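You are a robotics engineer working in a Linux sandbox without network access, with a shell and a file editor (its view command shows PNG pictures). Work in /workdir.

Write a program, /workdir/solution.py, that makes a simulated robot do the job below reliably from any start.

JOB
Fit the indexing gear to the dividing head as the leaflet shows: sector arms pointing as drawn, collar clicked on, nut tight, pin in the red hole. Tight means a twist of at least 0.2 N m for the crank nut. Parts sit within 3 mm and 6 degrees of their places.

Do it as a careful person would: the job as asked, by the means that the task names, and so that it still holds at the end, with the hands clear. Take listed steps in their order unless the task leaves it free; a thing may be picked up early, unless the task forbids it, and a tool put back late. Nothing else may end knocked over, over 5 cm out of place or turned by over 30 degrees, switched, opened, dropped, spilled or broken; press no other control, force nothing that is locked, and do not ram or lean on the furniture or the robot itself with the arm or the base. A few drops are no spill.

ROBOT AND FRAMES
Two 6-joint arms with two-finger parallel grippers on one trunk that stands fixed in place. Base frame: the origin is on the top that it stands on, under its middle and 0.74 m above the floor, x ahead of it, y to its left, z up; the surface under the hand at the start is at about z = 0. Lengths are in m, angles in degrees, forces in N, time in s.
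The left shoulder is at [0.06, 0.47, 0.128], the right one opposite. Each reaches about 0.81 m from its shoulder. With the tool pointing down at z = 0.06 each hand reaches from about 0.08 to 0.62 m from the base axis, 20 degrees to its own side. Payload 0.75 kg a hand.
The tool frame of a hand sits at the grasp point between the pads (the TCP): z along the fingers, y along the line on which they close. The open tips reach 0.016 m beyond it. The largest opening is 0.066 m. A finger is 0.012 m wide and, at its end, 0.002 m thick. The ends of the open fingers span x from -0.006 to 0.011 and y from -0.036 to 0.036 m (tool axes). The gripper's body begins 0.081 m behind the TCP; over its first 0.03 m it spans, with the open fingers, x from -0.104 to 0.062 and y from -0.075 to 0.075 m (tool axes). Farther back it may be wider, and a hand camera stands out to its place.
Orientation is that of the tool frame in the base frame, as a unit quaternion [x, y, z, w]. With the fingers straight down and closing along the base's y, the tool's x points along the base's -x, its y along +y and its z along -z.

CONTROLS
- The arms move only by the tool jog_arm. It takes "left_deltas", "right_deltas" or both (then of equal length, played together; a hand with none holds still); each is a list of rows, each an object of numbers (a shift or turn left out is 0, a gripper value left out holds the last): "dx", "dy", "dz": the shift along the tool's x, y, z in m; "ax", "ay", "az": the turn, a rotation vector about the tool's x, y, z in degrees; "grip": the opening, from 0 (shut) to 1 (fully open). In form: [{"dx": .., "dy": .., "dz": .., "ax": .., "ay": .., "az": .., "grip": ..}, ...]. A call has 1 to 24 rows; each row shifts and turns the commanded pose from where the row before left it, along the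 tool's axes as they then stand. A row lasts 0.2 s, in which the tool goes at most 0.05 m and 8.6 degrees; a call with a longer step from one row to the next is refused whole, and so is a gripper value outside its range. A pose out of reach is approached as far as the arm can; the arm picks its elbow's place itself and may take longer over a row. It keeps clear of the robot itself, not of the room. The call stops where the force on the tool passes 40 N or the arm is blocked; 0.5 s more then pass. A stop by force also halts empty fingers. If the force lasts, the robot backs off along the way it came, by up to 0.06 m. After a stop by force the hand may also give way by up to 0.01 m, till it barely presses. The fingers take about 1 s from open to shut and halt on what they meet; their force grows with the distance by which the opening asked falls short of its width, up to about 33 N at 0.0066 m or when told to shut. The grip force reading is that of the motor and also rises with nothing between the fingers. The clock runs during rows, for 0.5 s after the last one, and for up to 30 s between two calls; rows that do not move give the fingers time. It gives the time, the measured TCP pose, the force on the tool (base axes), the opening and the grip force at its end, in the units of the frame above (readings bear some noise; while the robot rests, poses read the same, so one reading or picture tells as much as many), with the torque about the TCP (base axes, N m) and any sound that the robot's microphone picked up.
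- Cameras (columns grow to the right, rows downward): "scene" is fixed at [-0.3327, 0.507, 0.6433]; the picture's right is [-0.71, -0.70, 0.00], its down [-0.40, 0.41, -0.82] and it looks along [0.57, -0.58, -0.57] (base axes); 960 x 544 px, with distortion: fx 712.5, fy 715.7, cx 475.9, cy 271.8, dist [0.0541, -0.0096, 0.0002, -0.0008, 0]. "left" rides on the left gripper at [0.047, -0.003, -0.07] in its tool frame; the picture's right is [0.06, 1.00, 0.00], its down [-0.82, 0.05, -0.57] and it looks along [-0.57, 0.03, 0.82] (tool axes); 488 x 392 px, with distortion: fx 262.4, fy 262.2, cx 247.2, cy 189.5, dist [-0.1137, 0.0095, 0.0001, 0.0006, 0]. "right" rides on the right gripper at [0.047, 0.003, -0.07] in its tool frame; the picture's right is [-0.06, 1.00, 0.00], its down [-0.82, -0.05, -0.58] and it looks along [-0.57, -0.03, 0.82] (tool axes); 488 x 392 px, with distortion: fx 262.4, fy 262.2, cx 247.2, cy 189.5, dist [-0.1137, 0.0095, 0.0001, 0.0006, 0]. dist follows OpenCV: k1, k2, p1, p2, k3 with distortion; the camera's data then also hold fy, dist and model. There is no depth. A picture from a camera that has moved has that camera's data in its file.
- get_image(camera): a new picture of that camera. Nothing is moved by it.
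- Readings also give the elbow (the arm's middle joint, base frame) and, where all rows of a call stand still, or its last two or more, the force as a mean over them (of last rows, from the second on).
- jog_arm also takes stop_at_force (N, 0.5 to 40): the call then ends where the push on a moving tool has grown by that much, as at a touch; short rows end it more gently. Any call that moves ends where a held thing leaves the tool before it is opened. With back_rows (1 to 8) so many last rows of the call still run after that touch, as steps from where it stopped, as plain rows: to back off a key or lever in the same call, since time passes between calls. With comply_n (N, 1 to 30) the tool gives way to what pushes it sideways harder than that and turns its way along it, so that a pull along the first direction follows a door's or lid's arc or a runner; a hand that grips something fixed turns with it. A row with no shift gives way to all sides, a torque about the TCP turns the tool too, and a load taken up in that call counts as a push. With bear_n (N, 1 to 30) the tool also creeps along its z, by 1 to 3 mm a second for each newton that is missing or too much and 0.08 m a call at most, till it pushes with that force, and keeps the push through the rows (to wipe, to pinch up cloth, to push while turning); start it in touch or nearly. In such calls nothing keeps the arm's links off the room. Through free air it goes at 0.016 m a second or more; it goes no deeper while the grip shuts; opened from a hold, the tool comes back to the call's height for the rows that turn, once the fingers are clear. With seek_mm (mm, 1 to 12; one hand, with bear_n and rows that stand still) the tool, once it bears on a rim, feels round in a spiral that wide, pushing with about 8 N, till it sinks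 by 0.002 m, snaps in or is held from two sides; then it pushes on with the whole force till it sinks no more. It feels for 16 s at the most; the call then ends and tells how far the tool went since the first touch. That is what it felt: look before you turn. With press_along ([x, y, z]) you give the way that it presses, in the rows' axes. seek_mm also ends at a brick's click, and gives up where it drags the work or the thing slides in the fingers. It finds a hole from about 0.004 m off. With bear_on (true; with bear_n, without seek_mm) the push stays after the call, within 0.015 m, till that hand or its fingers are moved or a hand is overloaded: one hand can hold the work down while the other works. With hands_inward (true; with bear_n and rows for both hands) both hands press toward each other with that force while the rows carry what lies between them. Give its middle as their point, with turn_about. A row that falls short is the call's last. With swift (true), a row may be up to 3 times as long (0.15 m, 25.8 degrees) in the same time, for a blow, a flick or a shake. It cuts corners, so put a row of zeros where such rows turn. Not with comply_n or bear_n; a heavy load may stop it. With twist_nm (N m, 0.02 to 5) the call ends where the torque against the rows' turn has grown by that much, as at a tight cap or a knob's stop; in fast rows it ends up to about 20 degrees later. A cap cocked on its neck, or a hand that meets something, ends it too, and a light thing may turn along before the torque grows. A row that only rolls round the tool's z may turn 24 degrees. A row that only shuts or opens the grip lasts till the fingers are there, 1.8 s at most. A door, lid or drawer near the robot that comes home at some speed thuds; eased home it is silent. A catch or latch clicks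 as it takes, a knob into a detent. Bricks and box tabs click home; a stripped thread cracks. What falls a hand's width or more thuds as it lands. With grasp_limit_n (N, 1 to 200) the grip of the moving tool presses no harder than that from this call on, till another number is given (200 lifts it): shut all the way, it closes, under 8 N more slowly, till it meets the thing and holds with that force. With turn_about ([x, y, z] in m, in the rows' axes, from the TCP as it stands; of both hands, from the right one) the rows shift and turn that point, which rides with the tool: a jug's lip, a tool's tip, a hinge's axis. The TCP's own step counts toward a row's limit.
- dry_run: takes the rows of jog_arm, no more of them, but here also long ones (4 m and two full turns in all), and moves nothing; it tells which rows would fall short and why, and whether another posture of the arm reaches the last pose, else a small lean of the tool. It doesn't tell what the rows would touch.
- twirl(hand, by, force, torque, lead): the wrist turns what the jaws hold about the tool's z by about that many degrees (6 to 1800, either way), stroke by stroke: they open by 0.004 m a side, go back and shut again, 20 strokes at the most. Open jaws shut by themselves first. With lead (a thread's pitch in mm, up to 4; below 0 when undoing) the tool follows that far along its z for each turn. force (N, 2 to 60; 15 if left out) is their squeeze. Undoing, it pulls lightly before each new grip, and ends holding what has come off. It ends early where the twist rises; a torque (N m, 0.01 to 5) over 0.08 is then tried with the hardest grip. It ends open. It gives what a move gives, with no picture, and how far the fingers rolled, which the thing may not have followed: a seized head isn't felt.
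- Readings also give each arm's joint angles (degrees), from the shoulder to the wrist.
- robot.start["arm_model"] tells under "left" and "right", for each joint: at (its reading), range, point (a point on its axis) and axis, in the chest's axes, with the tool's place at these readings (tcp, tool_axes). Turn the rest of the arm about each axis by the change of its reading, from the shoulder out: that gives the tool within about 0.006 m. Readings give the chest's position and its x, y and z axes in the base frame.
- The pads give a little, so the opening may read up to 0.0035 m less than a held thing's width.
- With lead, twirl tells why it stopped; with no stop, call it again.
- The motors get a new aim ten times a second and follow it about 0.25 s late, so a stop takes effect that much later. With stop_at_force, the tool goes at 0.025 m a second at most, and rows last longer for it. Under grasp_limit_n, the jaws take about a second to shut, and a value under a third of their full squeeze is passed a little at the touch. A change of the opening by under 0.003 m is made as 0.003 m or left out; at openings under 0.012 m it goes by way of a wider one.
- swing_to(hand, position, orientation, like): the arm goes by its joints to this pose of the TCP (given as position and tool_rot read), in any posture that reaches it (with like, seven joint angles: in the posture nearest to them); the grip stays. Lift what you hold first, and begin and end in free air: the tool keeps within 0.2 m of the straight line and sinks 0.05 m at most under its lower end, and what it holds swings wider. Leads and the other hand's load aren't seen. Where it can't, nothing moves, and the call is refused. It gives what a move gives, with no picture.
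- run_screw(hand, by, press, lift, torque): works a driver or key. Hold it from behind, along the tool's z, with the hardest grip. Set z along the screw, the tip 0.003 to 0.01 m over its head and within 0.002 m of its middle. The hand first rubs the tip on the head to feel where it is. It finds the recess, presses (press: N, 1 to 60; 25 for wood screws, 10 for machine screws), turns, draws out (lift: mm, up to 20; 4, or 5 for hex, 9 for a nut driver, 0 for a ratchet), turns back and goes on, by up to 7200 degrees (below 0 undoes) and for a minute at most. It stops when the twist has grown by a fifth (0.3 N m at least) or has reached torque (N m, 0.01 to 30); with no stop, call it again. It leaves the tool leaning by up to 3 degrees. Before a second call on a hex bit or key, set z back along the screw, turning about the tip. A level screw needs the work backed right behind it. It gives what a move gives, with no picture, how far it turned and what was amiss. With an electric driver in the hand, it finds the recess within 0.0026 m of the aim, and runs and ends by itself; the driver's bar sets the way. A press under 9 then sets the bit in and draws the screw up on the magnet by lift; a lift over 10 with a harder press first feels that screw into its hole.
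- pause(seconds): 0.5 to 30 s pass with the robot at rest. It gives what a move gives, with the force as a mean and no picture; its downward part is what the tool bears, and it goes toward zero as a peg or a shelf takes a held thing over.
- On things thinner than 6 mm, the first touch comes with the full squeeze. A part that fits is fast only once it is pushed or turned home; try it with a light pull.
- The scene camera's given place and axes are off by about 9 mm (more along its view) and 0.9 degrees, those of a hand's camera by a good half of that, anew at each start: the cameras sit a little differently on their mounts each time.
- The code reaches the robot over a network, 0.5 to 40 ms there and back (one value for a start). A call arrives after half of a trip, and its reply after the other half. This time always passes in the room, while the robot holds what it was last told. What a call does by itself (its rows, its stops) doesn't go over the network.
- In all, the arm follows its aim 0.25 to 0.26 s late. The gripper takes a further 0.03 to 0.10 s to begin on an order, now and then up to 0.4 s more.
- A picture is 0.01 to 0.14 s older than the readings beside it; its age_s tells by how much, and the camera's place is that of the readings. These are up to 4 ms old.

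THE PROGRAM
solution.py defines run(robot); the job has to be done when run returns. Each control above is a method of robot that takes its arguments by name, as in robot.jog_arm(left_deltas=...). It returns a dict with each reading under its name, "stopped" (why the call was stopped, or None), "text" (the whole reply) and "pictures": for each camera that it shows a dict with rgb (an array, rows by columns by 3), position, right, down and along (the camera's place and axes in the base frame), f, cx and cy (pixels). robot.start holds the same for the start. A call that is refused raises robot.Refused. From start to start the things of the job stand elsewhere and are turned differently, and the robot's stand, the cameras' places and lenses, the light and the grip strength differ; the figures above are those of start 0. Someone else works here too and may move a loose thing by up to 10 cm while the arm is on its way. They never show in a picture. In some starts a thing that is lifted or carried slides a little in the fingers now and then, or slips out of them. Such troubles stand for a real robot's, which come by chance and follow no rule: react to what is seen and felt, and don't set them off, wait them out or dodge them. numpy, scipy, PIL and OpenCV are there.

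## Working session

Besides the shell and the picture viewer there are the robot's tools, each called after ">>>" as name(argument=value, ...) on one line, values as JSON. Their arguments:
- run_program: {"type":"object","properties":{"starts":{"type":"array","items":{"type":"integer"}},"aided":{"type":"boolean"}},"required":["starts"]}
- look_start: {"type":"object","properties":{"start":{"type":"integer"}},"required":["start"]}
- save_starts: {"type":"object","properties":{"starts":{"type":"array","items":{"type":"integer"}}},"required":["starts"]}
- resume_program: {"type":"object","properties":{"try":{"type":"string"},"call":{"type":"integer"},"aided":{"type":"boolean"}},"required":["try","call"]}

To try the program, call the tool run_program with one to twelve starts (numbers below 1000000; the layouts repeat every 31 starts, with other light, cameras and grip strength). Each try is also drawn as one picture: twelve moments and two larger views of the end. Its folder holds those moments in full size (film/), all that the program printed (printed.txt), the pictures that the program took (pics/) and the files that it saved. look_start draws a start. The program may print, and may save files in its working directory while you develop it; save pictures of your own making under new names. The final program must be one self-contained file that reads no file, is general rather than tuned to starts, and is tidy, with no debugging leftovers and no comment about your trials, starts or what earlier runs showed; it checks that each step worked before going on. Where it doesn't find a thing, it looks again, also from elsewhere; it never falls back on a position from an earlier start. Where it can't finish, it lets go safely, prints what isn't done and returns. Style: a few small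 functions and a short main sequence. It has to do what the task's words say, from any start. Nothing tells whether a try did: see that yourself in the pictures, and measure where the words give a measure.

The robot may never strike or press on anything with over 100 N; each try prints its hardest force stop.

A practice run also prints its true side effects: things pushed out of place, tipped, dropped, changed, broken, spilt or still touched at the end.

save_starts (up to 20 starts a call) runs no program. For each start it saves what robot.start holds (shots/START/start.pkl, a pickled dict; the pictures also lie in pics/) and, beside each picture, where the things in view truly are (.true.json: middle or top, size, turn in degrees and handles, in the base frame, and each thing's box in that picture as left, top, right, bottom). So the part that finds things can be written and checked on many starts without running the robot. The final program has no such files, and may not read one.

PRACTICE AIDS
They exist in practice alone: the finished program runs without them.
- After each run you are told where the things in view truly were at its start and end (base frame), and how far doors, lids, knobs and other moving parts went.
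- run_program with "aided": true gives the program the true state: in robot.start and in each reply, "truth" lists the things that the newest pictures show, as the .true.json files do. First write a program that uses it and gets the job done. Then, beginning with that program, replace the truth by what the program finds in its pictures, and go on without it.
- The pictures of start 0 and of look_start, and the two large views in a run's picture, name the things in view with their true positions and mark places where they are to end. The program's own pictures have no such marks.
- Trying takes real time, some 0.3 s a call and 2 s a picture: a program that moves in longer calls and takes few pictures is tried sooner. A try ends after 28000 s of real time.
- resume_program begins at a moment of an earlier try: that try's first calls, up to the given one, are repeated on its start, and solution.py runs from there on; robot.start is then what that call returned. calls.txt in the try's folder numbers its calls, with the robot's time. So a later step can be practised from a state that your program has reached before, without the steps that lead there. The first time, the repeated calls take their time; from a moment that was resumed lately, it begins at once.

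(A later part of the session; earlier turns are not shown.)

```bash
cd /workdir && ls && ls runs | tail -30 && wc -l src/*.py
```

```text
__pycache__
dev
good_049.py
pics
py
runs
shots
solution.py
src
src_036
src_038
src_040
src_043
src_046
src_049
src_051
start0
048_start50
048_start52
048_start54
048_start61
048_start80
049_start310
049_start311
049_start313
049_start314
049_start317
049_start321
049_start324
049_start327
049_start330
049_start332
050_start55
050_start56
050_start57
050_start58
050_start59
050_start60
051_start55
051_start56
051_start57
051_start58
051_start59
051_start63
051_start66
051_start67
tmp
   72 src/10_base.py
   62 src/20_shape.py
   49 src/25_parts.py
   88 src/30_view.py
  158 src/35_find.py
  172 src/40_model.py
  125 src/50_arm.py
   37 src/55_room.py
  122 src/60_bench.py
  255 src/70_take.py
  314 src/75_fit.py
   27 src/90_main.py
 1481 total
```

```bash
cd /workdir && cat src/75_fit.py src/90_main.py
```

```text
# ---------------------------------------------------------------- looking at the spindle

STUD_TOP = 95
TWIST = 0.22


def find_head(bench, view, screen):
    """The head's pose in a view; only the plate's holes tell its height and lean better than the arm does."""
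    spread = (2, 2, 1, 0.3, 0.3, 1) if PLATE in bench.fitted else (2, 2, 0.04, 0.02, 0.02, 0.2)
    T, share = fit([view], bench.stack, bench.head, spread, screens=[screen])
    if DEBUG: print("  head", gap(bench.head, T), round(share, 2))
    return T if share > 0.5 else bench.head


def sight(bench, arm):
    """Measures the held part and the dividing head in one picture."""
    view = arm.look()
    weigh_up(arm, view)
    bench.head = find_head(bench, view, (arm.part.shape, arm.tips @ arm.held))
    if DEBUG: print("  sight", note("sight", view, [(bench.stack, bench.head), (arm.part.shape, arm.tips @ arm.held)], carry(bench.head, (0, 0, 75))))


def views_of_seat(bench, arm, part):
    """Two pictures of a part's seat from different sides, placed by what they show of the head."""
    height = max(STUD_TOP, SEATS[part][2, 3] + 20, *(prism.top for prism in bench.stack)) + 16
    arm.rise(max(height - arm.tips[2, 3], 0))
    arm.grip(OPEN)
    poses, views = [bench.head @ down(*SEATS[part][:2, 3] / 2, height, a) for a in TURNS], []
    for _ in range(2):
        bench.go(arm, bench.easiest(arm, poses, OPEN))
        poses = [T for T in poses if abs(gap(arm.tips, T)[5]) > 125]
        views.append(arm.look())
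    if part is not PLATE:
        heads = [find_head(bench, view, (part.shape, bench.head @ SEATS[part])) for view in views]
        bench.head, views[1].T = heads[0], heads[0] @ inverse(heads[1]) @ views[1].T
    return views


def inspect(bench, arm, part):
    """The pose of a part on the spindle, from its seat; None if it is not on. Once seated, it can only turn."""
    def evidence(T, share):
        return (share - 0.4) * np.sqrt(sum(len(visible_contour(view, shape, T, screens)) for view in views))

    views, seat, screens = views_of_seat(bench, arm, part), bench.head @ SEATS[part], [(bench.stack, bench.head)]
    # Only the top of the pin tells how deep it is in.
    shape, tipping = ([Prism(7.5, -12, 12, rim_only=True)], 0.5) if part is PIN else (part.shape, 4)
    loose = 0.01 if part in bench.askew else 1
    spread = (0.7, 0.7, 3 * loose, tipping * loose, tipping * loose, 0.01 if part.is_round else 4)
    guesses = [seat @ pose(z=z) for z in np.arange(0, (RIMS[part][0] + 3) * loose, 3.5)]
    if part is PLATE:
        guesses = [fit(views, part.shape[:1], T, spread, (10, 6, 4, 2))[0] for T in guesses]
    if part in MARKS:
        guesses = [turned for T in guesses for turned in turned_to_mark(views, MARKS[part], T, screens)]
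    if part is CRANK:
        guesses = [T @ pose(rz=a) for T in guesses for a in np.arange(0, 360 * loose, 10)]
    found = [fit(views, shape, T, spread, screens=screens) for T in guesses if has_hue(views, part, T)]
    found = [(T, share) for T, share in found if share > (0.47 if part is BLACK else 0.55) and has_hue(views, part, T)]
    if DEBUG: T, share = max(found, key=lambda match: evidence(*match), default=(seat, 0)); print("  inspect", part.name, [note("inspect", view, [(part.shape, T), screens[0]]) for view in views], sh(inverse(seat) @ T), round(share, 2), alltrue(bench))
    return inverse(seat) @ max(found, key=lambda match: evidence(*match))[0] if found else None


def is_level(off):
    return length(off[:2, 3]) < 3 and abs(off[2, 3]) < 2 and lean(off) < 5


# ---------------------------------------------------------------- putting parts on

def bring_over(bench, arm, turns=(0,), askew=0):
    """Carries the held part to just over its place, in the easiest of turns; gives the tips' pose that seats it."""
    def ease(seat):
        T = bench.head @ seat @ inverse(arm.held)
        return bench.ease(arm, nudged(T, z=45), arm.width + 8) + min(bench.room(arm, T, arm.width, HEAD), 15)

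    height = RIMS[arm.part][0]
    weigh_up(arm, arm.look())
    seat = max((pose(rz=askew) @ SEATS[arm.part] @ pose(rz=a) for a in turns), key=ease)
    aside = pose(-12, 1.6 * arm.held[1, 3])
    bench.go(arm, nudged(bench.head @ seat @ inverse(arm.held) @ aside, z=height + 14))
    sight(bench, arm)
    goal = bench.head @ seat @ inverse(arm.held)
    arm.descend(goal, (height + 9, height + 5))
    arm.settle(nudged(goal, z=height + 3), 0.8, 5)
    return goal


def round_spindle(bench, T, turn):
    return bench.head @ pose(rz=turn) @ inverse(bench.head) @ T


def thread(arm, goal, rim, pecks=10):
    """Feels the held part past a rim, with light touches that spread out round the aim."""
    for k in range(pecks):
        spot = nudged(goal, *carry(pose(rz=137.5 * k), (0.4 * np.sqrt(k), 0, rim)))
        arm.step(nudged(spot, z=3), 3)
        arm.settle(nudged(spot, z=2), 0.8, 3)
        arm.descend(spot, (-2, -6))
        if DEBUG: print("   peck", k, rim, gap(goal, arm.tips)[:3])
        if arm.tips[2, 3] < spot[2, 3] - 2:
            break


def put_on_plate(bench, arm):
    """Lets the plate go once the stud is through it, as the finger in the bore can go no deeper."""
    goal = bring_over(bench, arm)
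    arm.descend(goal, STUD_TOP - goal[2, 3] - np.array([4, 9]))
    arm.let_go(3.5)


def put_on_sector(bench, arm):
    arm.descend(bring_over(bench, arm), (22, 14, 9, 4, 0.5))
    if DEBUG: peek(bench, arm)
    arm.let_go(20)


def put_on_collar(bench, arm):
    clear_of_knobs = np.arange(0, 360, 90) - heading(inverse(arm.held))
    arm.descend(bring_over(bench, arm, clear_of_knobs), (20, 14, 11, 6, 1))
    if DEBUG: peek(bench, arm)
    arm.let_go(20)


def put_on_crank(bench, arm):
    goal = bring_over(bench, arm)
    for rim in RIMS[CRANK]:
        thread(arm, goal, rim)
    if DEBUG: peek(bench, arm)
    arm.let_go(20)


def put_on_nut(bench, arm):
    arm.descend(bring_over(bench, arm, TURNS), (10, 8, 6.5))
    if DEBUG: peek(bench, arm)
    arm.let_go(20)


def put_on_pin(bench, arm):
    """Feels the pin through the crank, which has some play on its flats, and then into the red hole."""
    goal = bring_over(bench, arm, TURNS, bench.askew[CRANK])
    thread(arm, goal, RIMS[PIN][1])
    arm.descend(goal, [10])
    thread(arm, round_spindle(bench, goal, bench.askew[PLATE] - bench.askew[CRANK]), RIMS[PIN][2], 2)
    if DEBUG: peek(bench, arm)
    arm.let_go(14)
    arm.rise(65)


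# ---------------------------------------------------------------- working parts home

def come_down(bench, arm, poses, width, heights=(12, 7, 3, 0)):
    """Brings the fingers, opened to a width, down to the easiest of some poses on the head."""
    goal = bench.easiest(arm, [bench.head @ T for T in poses], width)
    if DEBUG: print("  come down", round(bench.room(arm, goal, width), 1), round(180 - lean(goal)))
    if bench.room(arm, nudged(goal, z=4), width) < 0:
        raise Trouble("there is no room for the fingers")
    bench.go(arm, nudged(goal, z=max(STUD_TOP + 30 - goal[2, 3], 25)))
    arm.grip(width)
    arm.descend(goal, heights)
    return goal


def settle_plate(bench, arm, part, off):
    """With both fingertips on its face, presses the plate level, or turns its hole past the dowel."""
    face = (SEATS[part] @ off)[2, 3] + part.face
    if lean(off) > 8:
        across = np.degrees(np.arctan2(off[1, 2], off[0, 2])) + 90
        come_down(bench, arm, [down(0, 0, face - 3, across + a) for a in (0, 180)], OPEN, (20, 14, 9, 4, 0))
        return
    by = -np.clip(heading(off) + np.copysign(10, heading(off)), -60, 60)
    start = come_down(bench, arm, [down(0, 0, face - 4, a - by / 2) for a in (0, 180)], OPEN, (16, 9, 0))
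    arm.push(start, nudged(start, rz=by))


def settle_sector(bench, arm, part, off):
    """Leads a sector arm by its pointer to where it is to point; one that is caught is taken by its ring."""
    if not is_level(off):
        return jiggle(bench, arm, part, off)
    pointer = SEATS[part] @ pose(rz=heading(off)) @ pose(42)
    start = come_down(bench, arm, [pointer @ down(turn=a) @ T for a in (0, 180) for T in LEANS], 14)
    arm.grip(0)
    for turn in np.linspace(0, -heading(off), int(abs(heading(off)) / 10) + 2)[1:]:
        arm.step(round_spindle(bench, start, turn), 3)


def jiggle(bench, arm, part, off):
    """Takes hold of a part that is caught on a rim and feels it on down."""
    grasps = [down(0, 0, 2, a) for a in TURNS] if part is PIN else GRASPS[part]
    place = SEATS[part] @ pose(*off[:3, 3], rz=heading(off))
    start = come_down(bench, arm, [place @ grasp for grasp in grasps], WIDTHS[part] + 8)
    clasp(arm, part)
    thread(arm, bench.head @ SEATS[part] @ inverse(bench.head @ place) @ start, RIMS[part][-1])


def settle_collar(bench, arm, part, off):
    """Presses on the collar's face, harder each time, till it is heard to snap."""
    come_down(bench, arm, [down(0, 0, (SEATS[part] @ off)[2, 3] + part.face - 1, a) for a in TURNS], 25)
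    for force in (12, 19, 24, 28, 30):
        arm.press(force)
        if arm.replies.rfind("snap") > arm.replies.rfind("heard: pop"):
            return True
    return False


def settle_crank(bench, arm, part, off):
    if off[2, 3] > 5 or abs(heading(off)) > 6:
        return jiggle(bench, arm, part, off)
    come_down(bench, arm, [down(0, 0, (SEATS[part] @ off)[2, 3] + part.face - 1, a) for a in (0, 180)], 16)
    arm.press(6)


def stroke(arm):
    """One stroke of the wrist with the nut in the fingers; tells whether the nut took the full twist."""
    if not arm.roll(-86, 2, twist_nm=TWIST):
        twists = [arm.twist]
        for _ in range(4):
            arm.roll(arm.aim[5] + 2.5)
            twists.append(arm.twist)
        if DEBUG: print("   twist", twists, round(arm.aim[5] - arm.q[5], 1), round(arm.tips[2, 3], 1))
        return max(twists) > TWIST
    for turn in range(-32, 131, 54):
        if arm.twist > 0.18 or not arm.roll(turn, 4, twist_nm=0.18):
            if DEBUG: print("   seat", turn, arm.twist)
            break
    return False


def settle_nut(bench, arm, part, off):
    """Runs the nut down and tightens it; tells whether it is tight."""
    def centred(z):
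        return bench.head @ down(0, 0, z, heading(inverse(bench.head) @ arm.tips) + 180) @ pose(TIP[0])

    arm.descend(centred(95), (24, 16, 8))
    for height in np.maximum(86 + off[2, 3] - np.arange(15), 89.5):
        arm.grip(42)
        arm.settle(centred(height), 3, 2)
        arm.roll(-130)
        arm.settle(centred(height), 0.9, 4)
        arm.relax()
        clasp(arm, part, 4)
        if stroke(arm):
            return True
    return False


STEPS = {PLATE: (put_on_plate, settle_plate), GOLD: (put_on_sector, settle_sector),
         BLACK: (put_on_sector, settle_sector), COLLAR: (put_on_collar, settle_collar),
         CRANK: (put_on_crank, settle_crank), NUT: (put_on_nut, settle_nut), PIN: (put_on_pin, jiggle)}


def work_home(bench, part):
    """Looks at a part on the spindle and works at it till it is seated; false if it isn't on or won't go home."""
    arm, is_fast, off = bench.busy, part not in (COLLAR, NUT), pose()
    for tries_left in range(2 if part is COLLAR else 7, -1, -1):
        try:
            off = inspect(bench, arm, part)
            if off is None:
                return False
            if is_fast and is_level(off) and abs(heading(off)) < (5 if part is CRANK else 3):
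                add_to_stack(bench, part, off)
                return True
            if tries_left and STEPS[part][1](bench, arm, part, off):
                is_fast = True
        except Trouble as trouble:
            print(trouble)
        arm.let_go(10)
    if part not in bench.askew:
        # It is to be taken off again. A collar that does not click lies upside down.
        bench.places[part] = bench.head @ SEATS[part] @ (overturned(part, off) if part is COLLAR else off)
    return False


def add_to_stack(bench, part, off):
    place = SEATS[part] @ pose(rz=heading(off))
    if part is PLATE:
        bench.head = bench.head @ SEATS[part] @ off @ inverse(place)
    bench.fitted[part], bench.askew[part] = [prism.moved(place) for prism in part.shape], heading(off)


def topmost(bench, part):
    """The part itself, or another one that lies on it."""
    return next((other for other, T in bench.places.items()
                 if not is_at_rest(other, T) and length(gap(T, bench.places[part])[:2]) < 60), part)


def fit_part(bench, part):
    """Takes a part and puts it on; whenever something goes wrong, goes on from wherever the part then is."""
    troubles = Counter()
    for _ in range(16):
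        try:
            put_away(bench, bench.busy)
            trace = bench.busy.traces.get(part)
            if part not in bench.places and trace is not None and length(gap(bench.head, trace)[:2]) < 60:
                if work_home(bench, part):
                    return
            if part not in bench.places:
                look_for(bench, part)
            if take(bench, topmost(bench, part)):
                STEPS[part][0](bench, bench.busy)
        except Trouble as trouble:
            print(trouble)
            troubles[str(trouble)] += 1
            if troubles[str(trouble)] > 4:
                break
    raise Trouble(f"the {part.name} could not be put on")


def check_again(bench, parts):
    """Sets parts right again if other work has turned them."""
    for part in parts:
        shape = bench.fitted.pop(part)
        if not work_home(bench, part):
            print(f"Not done: the {part.name} does not seem to point as it should.")
            bench.fitted[part] = shape


# ---------------------------------------------------------------- the job

# Work on a part may turn these others, which are therefore looked at once more after it.
DISTURBS = {BLACK: [GOLD, BLACK], COLLAR: [GOLD, BLACK], NUT: [GOLD, BLACK, CRANK], PIN: [GOLD, BLACK]}


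def withdraw(bench, arm):
    """Frees a hand and takes it away from the work."""
    try:
        put_away(bench, arm)
        bench.park(arm)
    except (Trouble, arm.robot.Refused) as trouble:
        print(trouble)


def run(robot):
    bench = Bench(robot)
    try:
        bench.get_bearings()
        for part in PARTS:
            fit_part(bench, part)
            check_again(bench, DISTURBS.get(part, []))
        print("The indexing gear is fitted.")
    except (Trouble, robot.Refused) as trouble:
        print(f"Not done, as {trouble}. Not fitted:", ", ".join(p.name for p in PARTS if p not in bench.fitted))
    for arm in bench.arms:
        withdraw(bench, arm)
```

```bash
cd /workdir && cat src/10_base.py src/20_shape.py src/25_parts.py src/30_view.py src/35_find.py
```

```text
"""Fits the indexing gear to the dividing head.

The arms first calibrate themselves on the bench's texture. Each part is then found by its outline, taken,
measured in the fingers and threaded onto the spindle, and its seat is checked in a picture.
Lengths are in mm and angles in degrees; poses are 4 x 4 matrices.
"""
from collections import Counter
from itertools import combinations, product

import cv2
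import numpy as np
from scipy.optimize import least_squares
from scipy.spatial.transform import Rotation

DEBUG = True


class Trouble(Exception):
    """A step did not work."""


# ---------------------------------------------------------------- poses

def pose(x=0.0, y=0.0, z=0.0, rx=0.0, ry=0.0, rz=0.0):
    """The pose with this shift and rotation vector."""
    T = np.eye(4)
    T[:3, :3] = cv2.Rodrigues(np.radians([rx, ry, rz]))[0]
    T[:3, 3] = x, y, z
    return T


def down(x=0.0, y=0.0, z=0.0, turn=0.0, tilt=0.0):
    """The pose of fingers that point down, their camera facing the way of turn and the hand leaning that way."""
    return pose(x, y, z, rz=turn) @ pose(ry=180 + tilt)


def inverse(T):
    return np.linalg.inv(T)


def carry(T, points):
    return np.asarray(points) @ T[:3, :3].T + T[:3, 3]


def nudged(T, x=0.0, y=0.0, z=0.0, rx=0.0, ry=0.0, rz=0.0):
    """T shifted, and turned about its own origin, along the outer frame's axes."""
    N = pose(0, 0, 0, rx, ry, rz) @ T
    N[:3, 3] = T[:3, 3] + (x, y, z)
    return N


def gap(A, B):
    """The nudge that takes A to B."""
    return np.r_[B[:3, 3] - A[:3, 3], Rotation.from_matrix(B[:3, :3] @ A[:3, :3].T).as_rotvec(degrees=True)]


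def heading(T):
    return np.degrees(np.arctan2(T[1, 0], T[0, 0]))


def lean(T):
    return np.degrees(np.arccos(np.clip(T[2, 2], -1, 1)))


def wrap(angle):
    return (angle + 180) % 360 - 180


def length(v):
    return np.linalg.norm(v, axis=-1)


# ---------------------------------------------------------------- shapes

class Prism:
    """An upright solid, or a hole, whose outline is the hull of some circles (x, y, radius)."""

    def __init__(self, circles, foot, top, hole=False, rim_only=False):
        self.foot, self.top, self.hole, self.rim_only = foot, top, hole, rim_only
        self.circles = circles = np.array([(0, 0, circles)] if np.isscalar(circles) else circles, float)
        turn = np.radians(np.arange(0.5, 361))
        out = np.c_[np.cos(turn), np.sin(turn)]
        support = out @ circles[:, :2].T + circles[:, 2]
        outermost = circles[support.argmax(1)]
        hull = outermost[:, :2] + outermost[:, 2:] * out
        along = np.r_[0, np.cumsum(length(np.diff(hull, axis=0)))]
        stops = np.linspace(0, along[-1], int(np.clip(along[-1] / 1.5, 8, 150)), endpoint=False)
        self.points = np.c_[np.interp(stops, along, hull[:, 0]), np.interp(stops, along, hull[:, 1])]
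        self.normals = out[np.searchsorted(along, stops)] * (-1 if hole else 1)
        self.faces, self.support = out[:-1:15], support.max(1)[:-1:15]

    def moved(self, T):
        circles = np.c_[carry(T, self.circles * (1, 1, 0))[:, :2], self.circles[:, 2]]
        return Prism(circles, self.foot + T[2, 3], self.top + T[2, 3], self.hole, self.rim_only)

    def outside(self, points):
        """Roughly how far points lie outside; below zero inside."""
        sideways = (points[..., :2] @ self.faces.T - self.support).max(-1)
        return np.maximum(sideways, np.maximum(self.foot - points[..., 2], points[..., 2] - self.top))

    def edges(self, eye):
        """Points on the contour as seen from eye, and the contour's direction at each."""
        facing = (((eye[:2] - self.points) * self.normals).sum(1) > 0) & (not self.rim_only)
        ways = np.c_[-self.normals[:, 1], self.normals[:, 0], np.zeros(len(facing))]
        rows = []
        for z, shown in ((self.top, facing != (eye[2] > self.top)), (self.foot, facing != (eye[2] < self.foot))):
            rows.append(np.c_[self.points, np.full(len(facing), z), ways][shown])
        for x, y in self.points[(facing != np.roll(facing, 1)) & (not self.hole)]:
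            rows += [[(x, y, z, 0, 0, 1)] for z in np.arange(self.foot + 1.5, self.top - 1.4, 1.2)]
        return np.vstack(rows)


def hidden(shape, points, eye, margin=-0.3):
    """Which points, given in the shape's frame, the shape hides from eye."""
    way = (eye - points) / length(eye - points)[:, None]
    steps = points[:, None] + way[:, None] * np.r_[1:12, 12:90:2.5][:, None]
    blocked = np.zeros(steps.shape[:2], bool)
    for prism in shape:
        if not prism.hole:
            blocked |= prism.outside(steps) < margin
        elif not prism.rim_only:
            blocked &= prism.outside(steps) > -margin
    return blocked.any(1)


def contour(shape, eye):
    rows = np.vstack([prism.edges(eye) for prism in shape])
    return rows[~hidden(shape, rows[:, :3], eye)]


def box(x0, x1, y0, y1, r):
    return [(x, y, r) for x in (x0 + r, x1 - r) for y in (y0 + r, y1 - r)]


def hole_circle(count, radius, size):
    turn = np.arange(count) * 2 * np.pi / count
    return [Prism([(radius * np.cos(a), radius * np.sin(a), size)], 0, 4.8, True, True) for a in turn]


class Part:
    """A shape, the poses in which it may rest, the height of its face, and points on it of a known hue."""

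    def __init__(self, name, shape, rests, face, hue, spots, is_round=False):
        self.name, self.shape, self.rests, self.face = name, shape, rests, face
        self.hue, self.spots, self.is_round = hue, np.array(spots, float), is_round


def ring_spots(radius, z):
    return [carry(pose(rz=a), (radius, 0, z)) for a in range(0, 360, 30)]


# All frames have z along the spindle; x points to the red hole, or along the arm or the crank.
SECTOR = [Prism(18.9, 0, 3.5), Prism([(18, 0, 5), (42.6, 0, 2.8)], 0, 3.5), Prism([(27.7, 0, 3.1)], 3.5, 10.3),
          Prism(12.15, 0, 3.5, True)]
POINTER = [(x, 0, 3.5) for x in (21, 33, 36, 39, 42)]
HEAD = Part("dividing head",
            [Prism(box(-46, 46, -38, 38, 14.5), 0, 49.6, rim_only=True), Prism(30, 50, 56.5), Prism(11.8, 56.5, 68.5),
             Prism(10, 70, 77.5), Prism(box(-5.7, 5.7, -4.1, 4.1, 2.5), 78, 85.5), Prism(4, 85.5, 94),
             Prism([(-22.5, 0, 2.3)], 56.5, 60.5)],
            [pose()], 56.5, "green", ring_spots(35, 50))
HEAD_BULK = [Prism(box(-67, 67, -40, 40, 6), 0, 14), Prism(box(-19, 19, 0, 47, 2), 0, 48),
             Prism(box(-12, 12, 0, 68, 2), 15, 42)]
LEAFLET = [Prism(box(0, 335, -228, 228, 1), -120, 3)]
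PLATE = Part("index plate",
             [Prism(46.7, 0, 4.8), Prism(12.1, 0, 4.8, True)] + hole_circle(1, -22.5, 2.3) + hole_circle(24, 40, 1.45)
             + hole_circle(21, 34.5, 1.45) + hole_circle(18, 29, 1.45),
             [pose(z=24), pose()], 4.8, "grey", ring_spots(17, 4.8))
GOLD = Part("gold sector arm", SECTOR, [pose(z=16), pose()], 3.5, "gold", POINTER)
BLACK = Part("black sector arm", SECTOR, [pose(z=16), pose()], 3.5, "grey", POINTER)
COLLAR = Part("spring collar", [Prism(16.8, 0, 7.9), Prism(10.3, 0, 7.9, True)],
              [pose()], 8, "brown", ring_spots(13.6, 5), True)
CRANK = Part("index crank",
             [Prism([(0, 0, 12.9), (40, 0, 8.8)], 0, 7.8), Prism(box(-5.8, 5.8, -4.4, 4.4, 2), 0, 7.8, True, True),
              Prism([(40, 0, 3.8)], 0, 7.8, True, True)],
             [pose()], 8, "grey", [(x, y, 8) for x in (12, 20, 28) for y in (-5, 5)])
NUT = Part("crank nut", [Prism(12.5, 4.1, 13.9), Prism(7.5, 0, 4.1), Prism(4.3, 0, 14, True, True)],
           [pose()], 14, "gold", ring_spots(8.5, 11), True)
PIN = Part("index pin", [Prism(7.5, -12, 12), Prism(3.4, -33, -12), Prism(1.4, -41, -33)],
           [pose(z=7.5, ry=90)], 0, "red", [(0, 0, z) for z in range(-6, 7, 3)], True)
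BLOCK = Part("pin block", [Prism(box(-25, 25, -25, 25, 1), 0, 30)], [pose()], 30, "grey", ring_spots(18, 30))
PARTS = PLATE, GOLD, BLACK, COLLAR, CRANK, NUT, PIN


# ---------------------------------------------------------------- pictures

class View:
    """A picture with its camera's pose; clear marks the pixels that no finger covers."""

    def __init__(self, picture, T):
        self.rgb, self.T = picture["rgb"], T
        self.K = np.array([[picture["f"], 0, picture["cx"]], [0, picture["fy"], picture["cy"]], [0, 0, 1]])
        self.dist = np.array(picture["dist"], float)
        self.clear = np.ones(self.rgb.shape[:2], np.uint8)
        grey = self.rgb[..., 1]
        self.white = np.median(self.rgb[grey >= np.percentile(grey, 70)], 0) + 1
        mix = np.float32([[0.33, 0.34, 0.33], [1.5, -1.5, 0], [0.6, 0.6, -1.2]])
        self.tones = cv2.GaussianBlur(np.sqrt(np.float32(self.rgb) + 8) @ mix.T, (0, 0), 0.7)

    def pixels(self, points):
        p = carry(inverse(self.T), points)
        x, y = np.moveaxis(np.clip(p[..., :2] / np.maximum(p[..., 2:], 1e-3), -1.4, 1.4), -1, 0)
        k1, k2, p1, p2, _ = self.dist
        r = x * x + y * y
        k = 1 + k1 * r + k2 * r * r + 2 * p1 * y + 2 * p2 * x
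        return np.stack([x * k + p2 * r, y * k + p1 * r], -1) * self.K.diagonal()[:2] + self.K[:2, 2]

    def rays(self, pixels):
        flat = cv2.undistortPointsIter(np.float64(pixels)[:, None], self.K, self.dist, None, None, (1, 20, 0))
        return np.c_[flat[:, 0], np.ones(len(flat))]

    def shows(self, points, screens=()):
        """Which points are in the picture, and not behind one of the screens, each a shape and its pose."""
        shown = sample(self.clear, self.pixels(points)[None])[0] > 0
        for shape, T in screens:
            shown &= ~hidden(shape, carry(inverse(T), points), carry(inverse(T), self.T[:3, 3]), 0.7)
        return shown


def sample(image, pixels):
    return cv2.remap(image, np.float32(pixels), None, cv2.INTER_LINEAR)


def nearest_edges(view, T, rows, reach):
    """Across each contour point, the likeliest edge: its pixel, its normal, how far off and how strong it is."""
    at = view.pixels(carry(T, rows[:, :3]))
    way = view.pixels(carry(T, rows[:, :3] + 0.1 * rows[:, 3:])) - at
    way /= length(way)[:, None] + 1e-9
    normal = way[:, ::-1] * (1, -1)
    offsets = np.arange(-reach - 1, reach + 1.1, 0.5)
    line = at[:, None] + normal[:, None] * offsets[:, None]
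    tones = sum(sample(view.tones, line + k * way[:, None]) for k in (-1, 0, 1)) / 3
    slope = length(tones[:, 2:] - tones[:, :-2])
    before, here, after = slope[:, :-2], slope[:, 1:-1], slope[:, 2:]
    peaks = here * (here >= before) * (here > after)
    best = np.arange(len(at)), (np.sqrt(peaks) * np.exp(-0.7 * (offsets[2:-2] / reach) ** 2)).argmax(1)
    bend = np.maximum(2 * here - before - after, 1e-6)
    off = offsets[2:-2][best[1]] + np.clip(0.25 * (after - before) / bend, -0.25, 0.25)[best]
    return at + normal * off[:, None], normal, off, peaks[best]


def visible_contour(view, shape, T, screens):
    rows = contour(shape, carry(inverse(T), view.T[:3, 3]))
    return rows[view.shows(carry(T, rows[:, :3]), screens)]


def fit(views, shape, guess, spread, reaches=(6, 4, 3, 2, 2), screens=()):
    """Lays a shape's contour on the edges in the views; gives its pose and the share of contour that matches.

    spread is how far each of the six nudges may be expected to go.
    """
    nudge, share = np.zeros(6), 0.0
    seen = [(view, rows) for view in views if len(rows := visible_contour(view, shape, guess, screens)) > 15]
    for reach in reaches if seen else ():
        T = nudged(guess, *nudge)
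        slopes, offs, strengths = [], [], []
        for view, rows in seen:
            edge, normal, off, strength = nearest_edges(view, T, rows, reach)
            moved = [view.pixels(carry(nudged(guess, *(nudge + step)), rows[:, :3])) for step in np.eye(6) * 0.01]
            slopes.append((((moved - edge) * normal).sum(-1) + off).T / 0.01)
            offs.append(off)
            strengths.append(strength)
        J, off, strength = np.vstack(slopes), np.concatenate(offs), np.concatenate(strengths)
        prior, step = 1 / np.square(spread), np.zeros(6)
        for scale in (reach, reach / 2, reach / 4, reach / 4):
            weight = np.minimum(strength / 0.5, 1) ** 2 / (1 + ((off - J @ step) / scale) ** 2)
            step = np.linalg.solve(J.T * weight @ J + np.diag(prior), J.T * weight @ off - prior * nudge)
        nudge += step
        share = np.mean((np.abs(off - J @ step) < 1) & (strength > 0.22))
    return nudged(guess, *nudge), share


# ---------------------------------------------------------------- finding things

BENCH = (-130, 510, -480, 480)
HUES = {"grey": (-0.03, -0.08), "gold": (0.06, 0.33), "brown": (0.25, 0.26), "red": (0.55, -0.05),
        "green": (-0.19, 0.27)}
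# The points that tell how a part is turned, the mix of tints in which they stand out, and by how much at least.
MARKS = {PLATE: ([(40, y, 4.8) for y in range(-3, 4)], (1, 0, 0), 0.04), GOLD: (POINTER, (1, 1, 0), 0.2),
         BLACK: (POINTER, (0, -1, -1), 0.27)}
DOWEL_HOLE = ([(-22.5, y, 4.8) for y in (-1.5, 0, 1.5)], (0, 0, -1), 0.03)
# How a fallen part may lie if not upright, and at what heights.
UPSETS = {COLLAR: [pose(z=16.8, ry=90)], NUT: [pose(z=14, rx=180), pose(z=12.7, ry=90)],
          PIN: [pose(z=12, rx=180)], **dict.fromkeys((GOLD, BLACK), [pose(z=6.4, ry=-8.9) @ pose(rx=180)])}
HEIGHTS = (0, 8, 16, 26, 38, 50, 61, 72, 86)
LEVEL = (3, 3, 0.3, 0.1, 0.1, 4)
TIPPED = [(0, 0), *(carry(pose(rz=a), (tilt, 0, 0))[:2] for tilt in (15, 35) for a in range(0, 360, 60))]


def top_view(view, area, z):
    """For a 1 mm grid over the area at height z: the pixel of each point, and how well the view shows it."""
    y, x = np.meshgrid(np.arange(area[2], area[3]), np.arange(area[0], area[1]))
    grid = np.dstack([x, y, np.full(x.shape, z)])
    pixels, distance = view.pixels(grid), length(grid - view.T[:3, 3])
    steep = (view.T[2, 3] - z) / distance
    return pixels, np.float32(sample(view.clear, pixels) * (steep > 0.5) * (200 * steep / distance) ** 2)


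def edge_map(views, area, z):
    """The edges at height z on which the views agree, with their direction as a doubled angle."""
    total, weights = 0, 0.02
    for view in views:
        pixels, weight = top_view(view, area, z)
        tones = cv2.GaussianBlur(sample(view.tones, pixels), (0, 0), 0.7)
        slope = np.gradient(tones, axis=0) + 1j * np.gradient(tones, axis=1)
        total = total + weight * (slope ** 2).sum(2) / ((np.abs(slope) ** 2).sum(2) + 0.12)
        weights = weights + weight
    return total / weights


def best_matches(edges, area, rows, turns, count=4):
    """The poses on the bench, turned by one of turns, at which a contour lies best on the edge map."""
    spectrum, best, best_turn = np.fft.fft2(edges), np.zeros(edges.shape), np.zeros(edges.shape)
    for turn in turns:
        points, ways = carry(pose(rz=turn), rows[:, :3]), carry(pose(rz=turn), rows[:, 3:])
        pattern = np.zeros_like(edges)
        pattern[tuple(np.int32(np.round(points[:, :2])).T)] = -(ways[:, 0] + 1j * ways[:, 1]) ** 2
        score = np.fft.ifft2(spectrum * np.fft.fft2(pattern).conj()).real / np.abs(pattern).sum()
        best_turn[score > best] = turn
        best = np.maximum(best, score)
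    for _ in range(count):
        i, j = np.unravel_index(best.argmax(), best.shape)
        yield pose(area[0] + i, area[2] + j, rz=best_turn[i, j]), best[i, j]
        best[max(i - 12, 0):i + 13, max(j - 12, 0):j + 13] = 0


def find_leaflet(views):
    """The pose of the leaflet's face, from the line on which it stands."""
    area = (230, *BENCH[1:])
    foot = np.array([(0, y, 0, 0, 1, 0) for y in range(-210, 210)])
    return next(best_matches(edge_map(views, area, 0), area, foot, np.arange(-20, 20, 0.25)))[0] @ pose(ry=-54)


def without_drawings(views, leaflet):
    """The views with the leaflet blanked out, so that what is drawn on it is not taken for a part."""
    for view in views:
        T = inverse(leaflet) @ view.T
        rays = view.rays(np.argwhere(view.clear)[:, ::-1]) @ T[:3, :3].T
        hits = T[:2, 3] - rays[:, :2] * T[2, 3] / np.minimum(rays[:, 2:], -1e-6)
        view.clear[view.clear > 0] = (np.abs(hits - (175, 0)) > (155, 205)).any(1)
    return views


def tints(views, points, screens=()):
    """How red, yellow and light each point is against the bench; nan where no view shows it."""
    found = [np.full((len(points), 3), np.nan)]
    for view in views:
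        root = np.sqrt((sample(view.rgb, view.pixels(points)[None])[0] + 3.0) / view.white)
        light = root.mean(1, keepdims=True)
        found.append(np.where(view.shows(points, screens)[:, None], np.c_[-np.diff(root) / light, light], np.nan))
    return np.ma.median(np.ma.masked_invalid(found), 0).filled(np.nan)


def has_hue(views, part, T):
    tint = tints(views, carry(T, part.spots))
    tint = tint[~np.isnan(tint[:, 0]), :2]
    return len(tint) > 0 and min(HUES, key=lambda hue: length(np.median(tint, 0) - HUES[hue])) == part.hue


def nearest_views(views, point, count=4):
    showing = [view for view in views if view.shows(point[None])[0]]
    return sorted(showing, key=lambda view: length(view.T[:3, 3] - point) ** 2 / view.T[2, 3])[:count]


def enough(part):
    """The share of its contour by which a part is known; bright on bright and black on black hardly show."""
    return {PIN: 0.36, BLACK: 0.43}.get(part, 0.53)


def turned_to_mark(views, mark, T, screens=()):
    """Yields a part's pose, turned so that its mark lies where the views show it, if they do."""
    spots, mix, least = mark
    turned = [T @ pose(rz=a) for a in np.arange(0, 360, 1.5)]
    tint = np.ma.masked_invalid([tints(views, np.array([carry(T, p) for T in turned]), screens) @ mix for p in spots])
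    contrast = (tint - np.ma.median(tint)).filled(0).mean(0)
    if contrast.max() > least:
        yield turned[contrast.argmax()]


def turned_to_nose(views, T):
    """The head's pose, turned half round if need be, so that its y points to the dark spindle nose."""
    def brightness(T):
        nose = carry(T, (0, 60, 30))
        return np.mean([sample(view.rgb, view.pixels([[nose]])) / view.white for view in nearest_views(views, nose, 8)])

    return min((T, T @ pose(rz=180)), key=brightness)


def likely_poses(views, part, area, rest):
    """Poses, resting in this way, at which the views show a part's outline and hue, each with a score."""
    shape = part.shape[:2] if part is PLATE else part.shape[1:2] if part is HEAD else part.shape
    rows = contour(shape, carry(inverse(rest), (0, 0, 1e4)))
    rows = np.c_[carry(rest, rows[:, :3]), rows[:, 3:] @ rest[:3, :3].T]
    turns = [0] if (part.is_round or part in (HEAD, PLATE)) and abs(rest[2, 2]) > 0.5 else range(0, 360, 4)
    for T, score in best_matches(edge_map(views, area, np.median(rows[:, 2])), area, rows, turns):
        near = nearest_views(views, (T @ rest)[:3, 3])
        guesses = [T @ pose(rz=a) for a in range(0, 180, 15)] if part is HEAD else [T @ rest]
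        if part is PLATE:
            guesses = [*turned_to_mark(near, MARKS[part], T @ rest), *turned_to_mark(near, DOWEL_HOLE, T @ rest)][:1]
        yield from ((guess, score) for guess in guesses if has_hue(near, part, guess))


def best(matches):
    return max(matches, key=lambda match: sum(match[1:]))


def fit_tipped(views, part, guess):
    """The best fit of a part that may be tipped any way from the guess."""
    spread = (4, 4, 4, 12, 12, 8)
    T, _ = best(fit(views, part.shape, nudged(guess, 0, 0, 0, *tip), spread, (10, 7, 5, 3)) for tip in TIPPED)
    return fit(views, part.shape, T, spread, (4, 3, 2, 2))


def search(views, part, area=BENCH, has_fallen=False):
    """The pose of a part that lies somewhere in the area, or None. One that is not at rest must fit clearly better."""
    flat = part.rests + (UPSETS.get(part, []) if has_fallen else [])
    seeds = [seed for rest in flat for seed in likely_poses(views, part, area, rest)]
    found = [(*fit(nearest_views(views, T[:3, 3]), part.shape, T, LEVEL, (4, 3, 2)), score) for T, score in seeds]
    if has_fallen:
        raised = [pose(z=z) @ rest for z in HEIGHTS[1:] for rest in flat[len(part.rests) - 1:]]
        seeds += [seed for rest in raised for seed in likely_poses(views, part, area, rest)]
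    for T, score in sorted(seeds, key=lambda seed: -seed[1])[:0 if part is HEAD else 6 if has_fallen else 1]:
        found.append((*fit_tipped(nearest_views(views, T[:3, 3]), part, T), score - 0.1))
    if DEBUG > 1: print("  search", part.name, [(np.round([*T[:3, 3], heading(T), lean(T)]).astype(int).tolist(), round(float(s), 2), round(float(c), 2)) for T, s, c in sorted(found, key=lambda f: -f[1] - f[2])[:4]])
    T, share, score = best(found + [(None, 0, 0)])
    if share < 0.55 or score < 0.1:
        return None
    return T @ pose(rz=np.degrees(np.arctan2(-T[2, 1], -T[2, 0]))) if part is PIN else T
```

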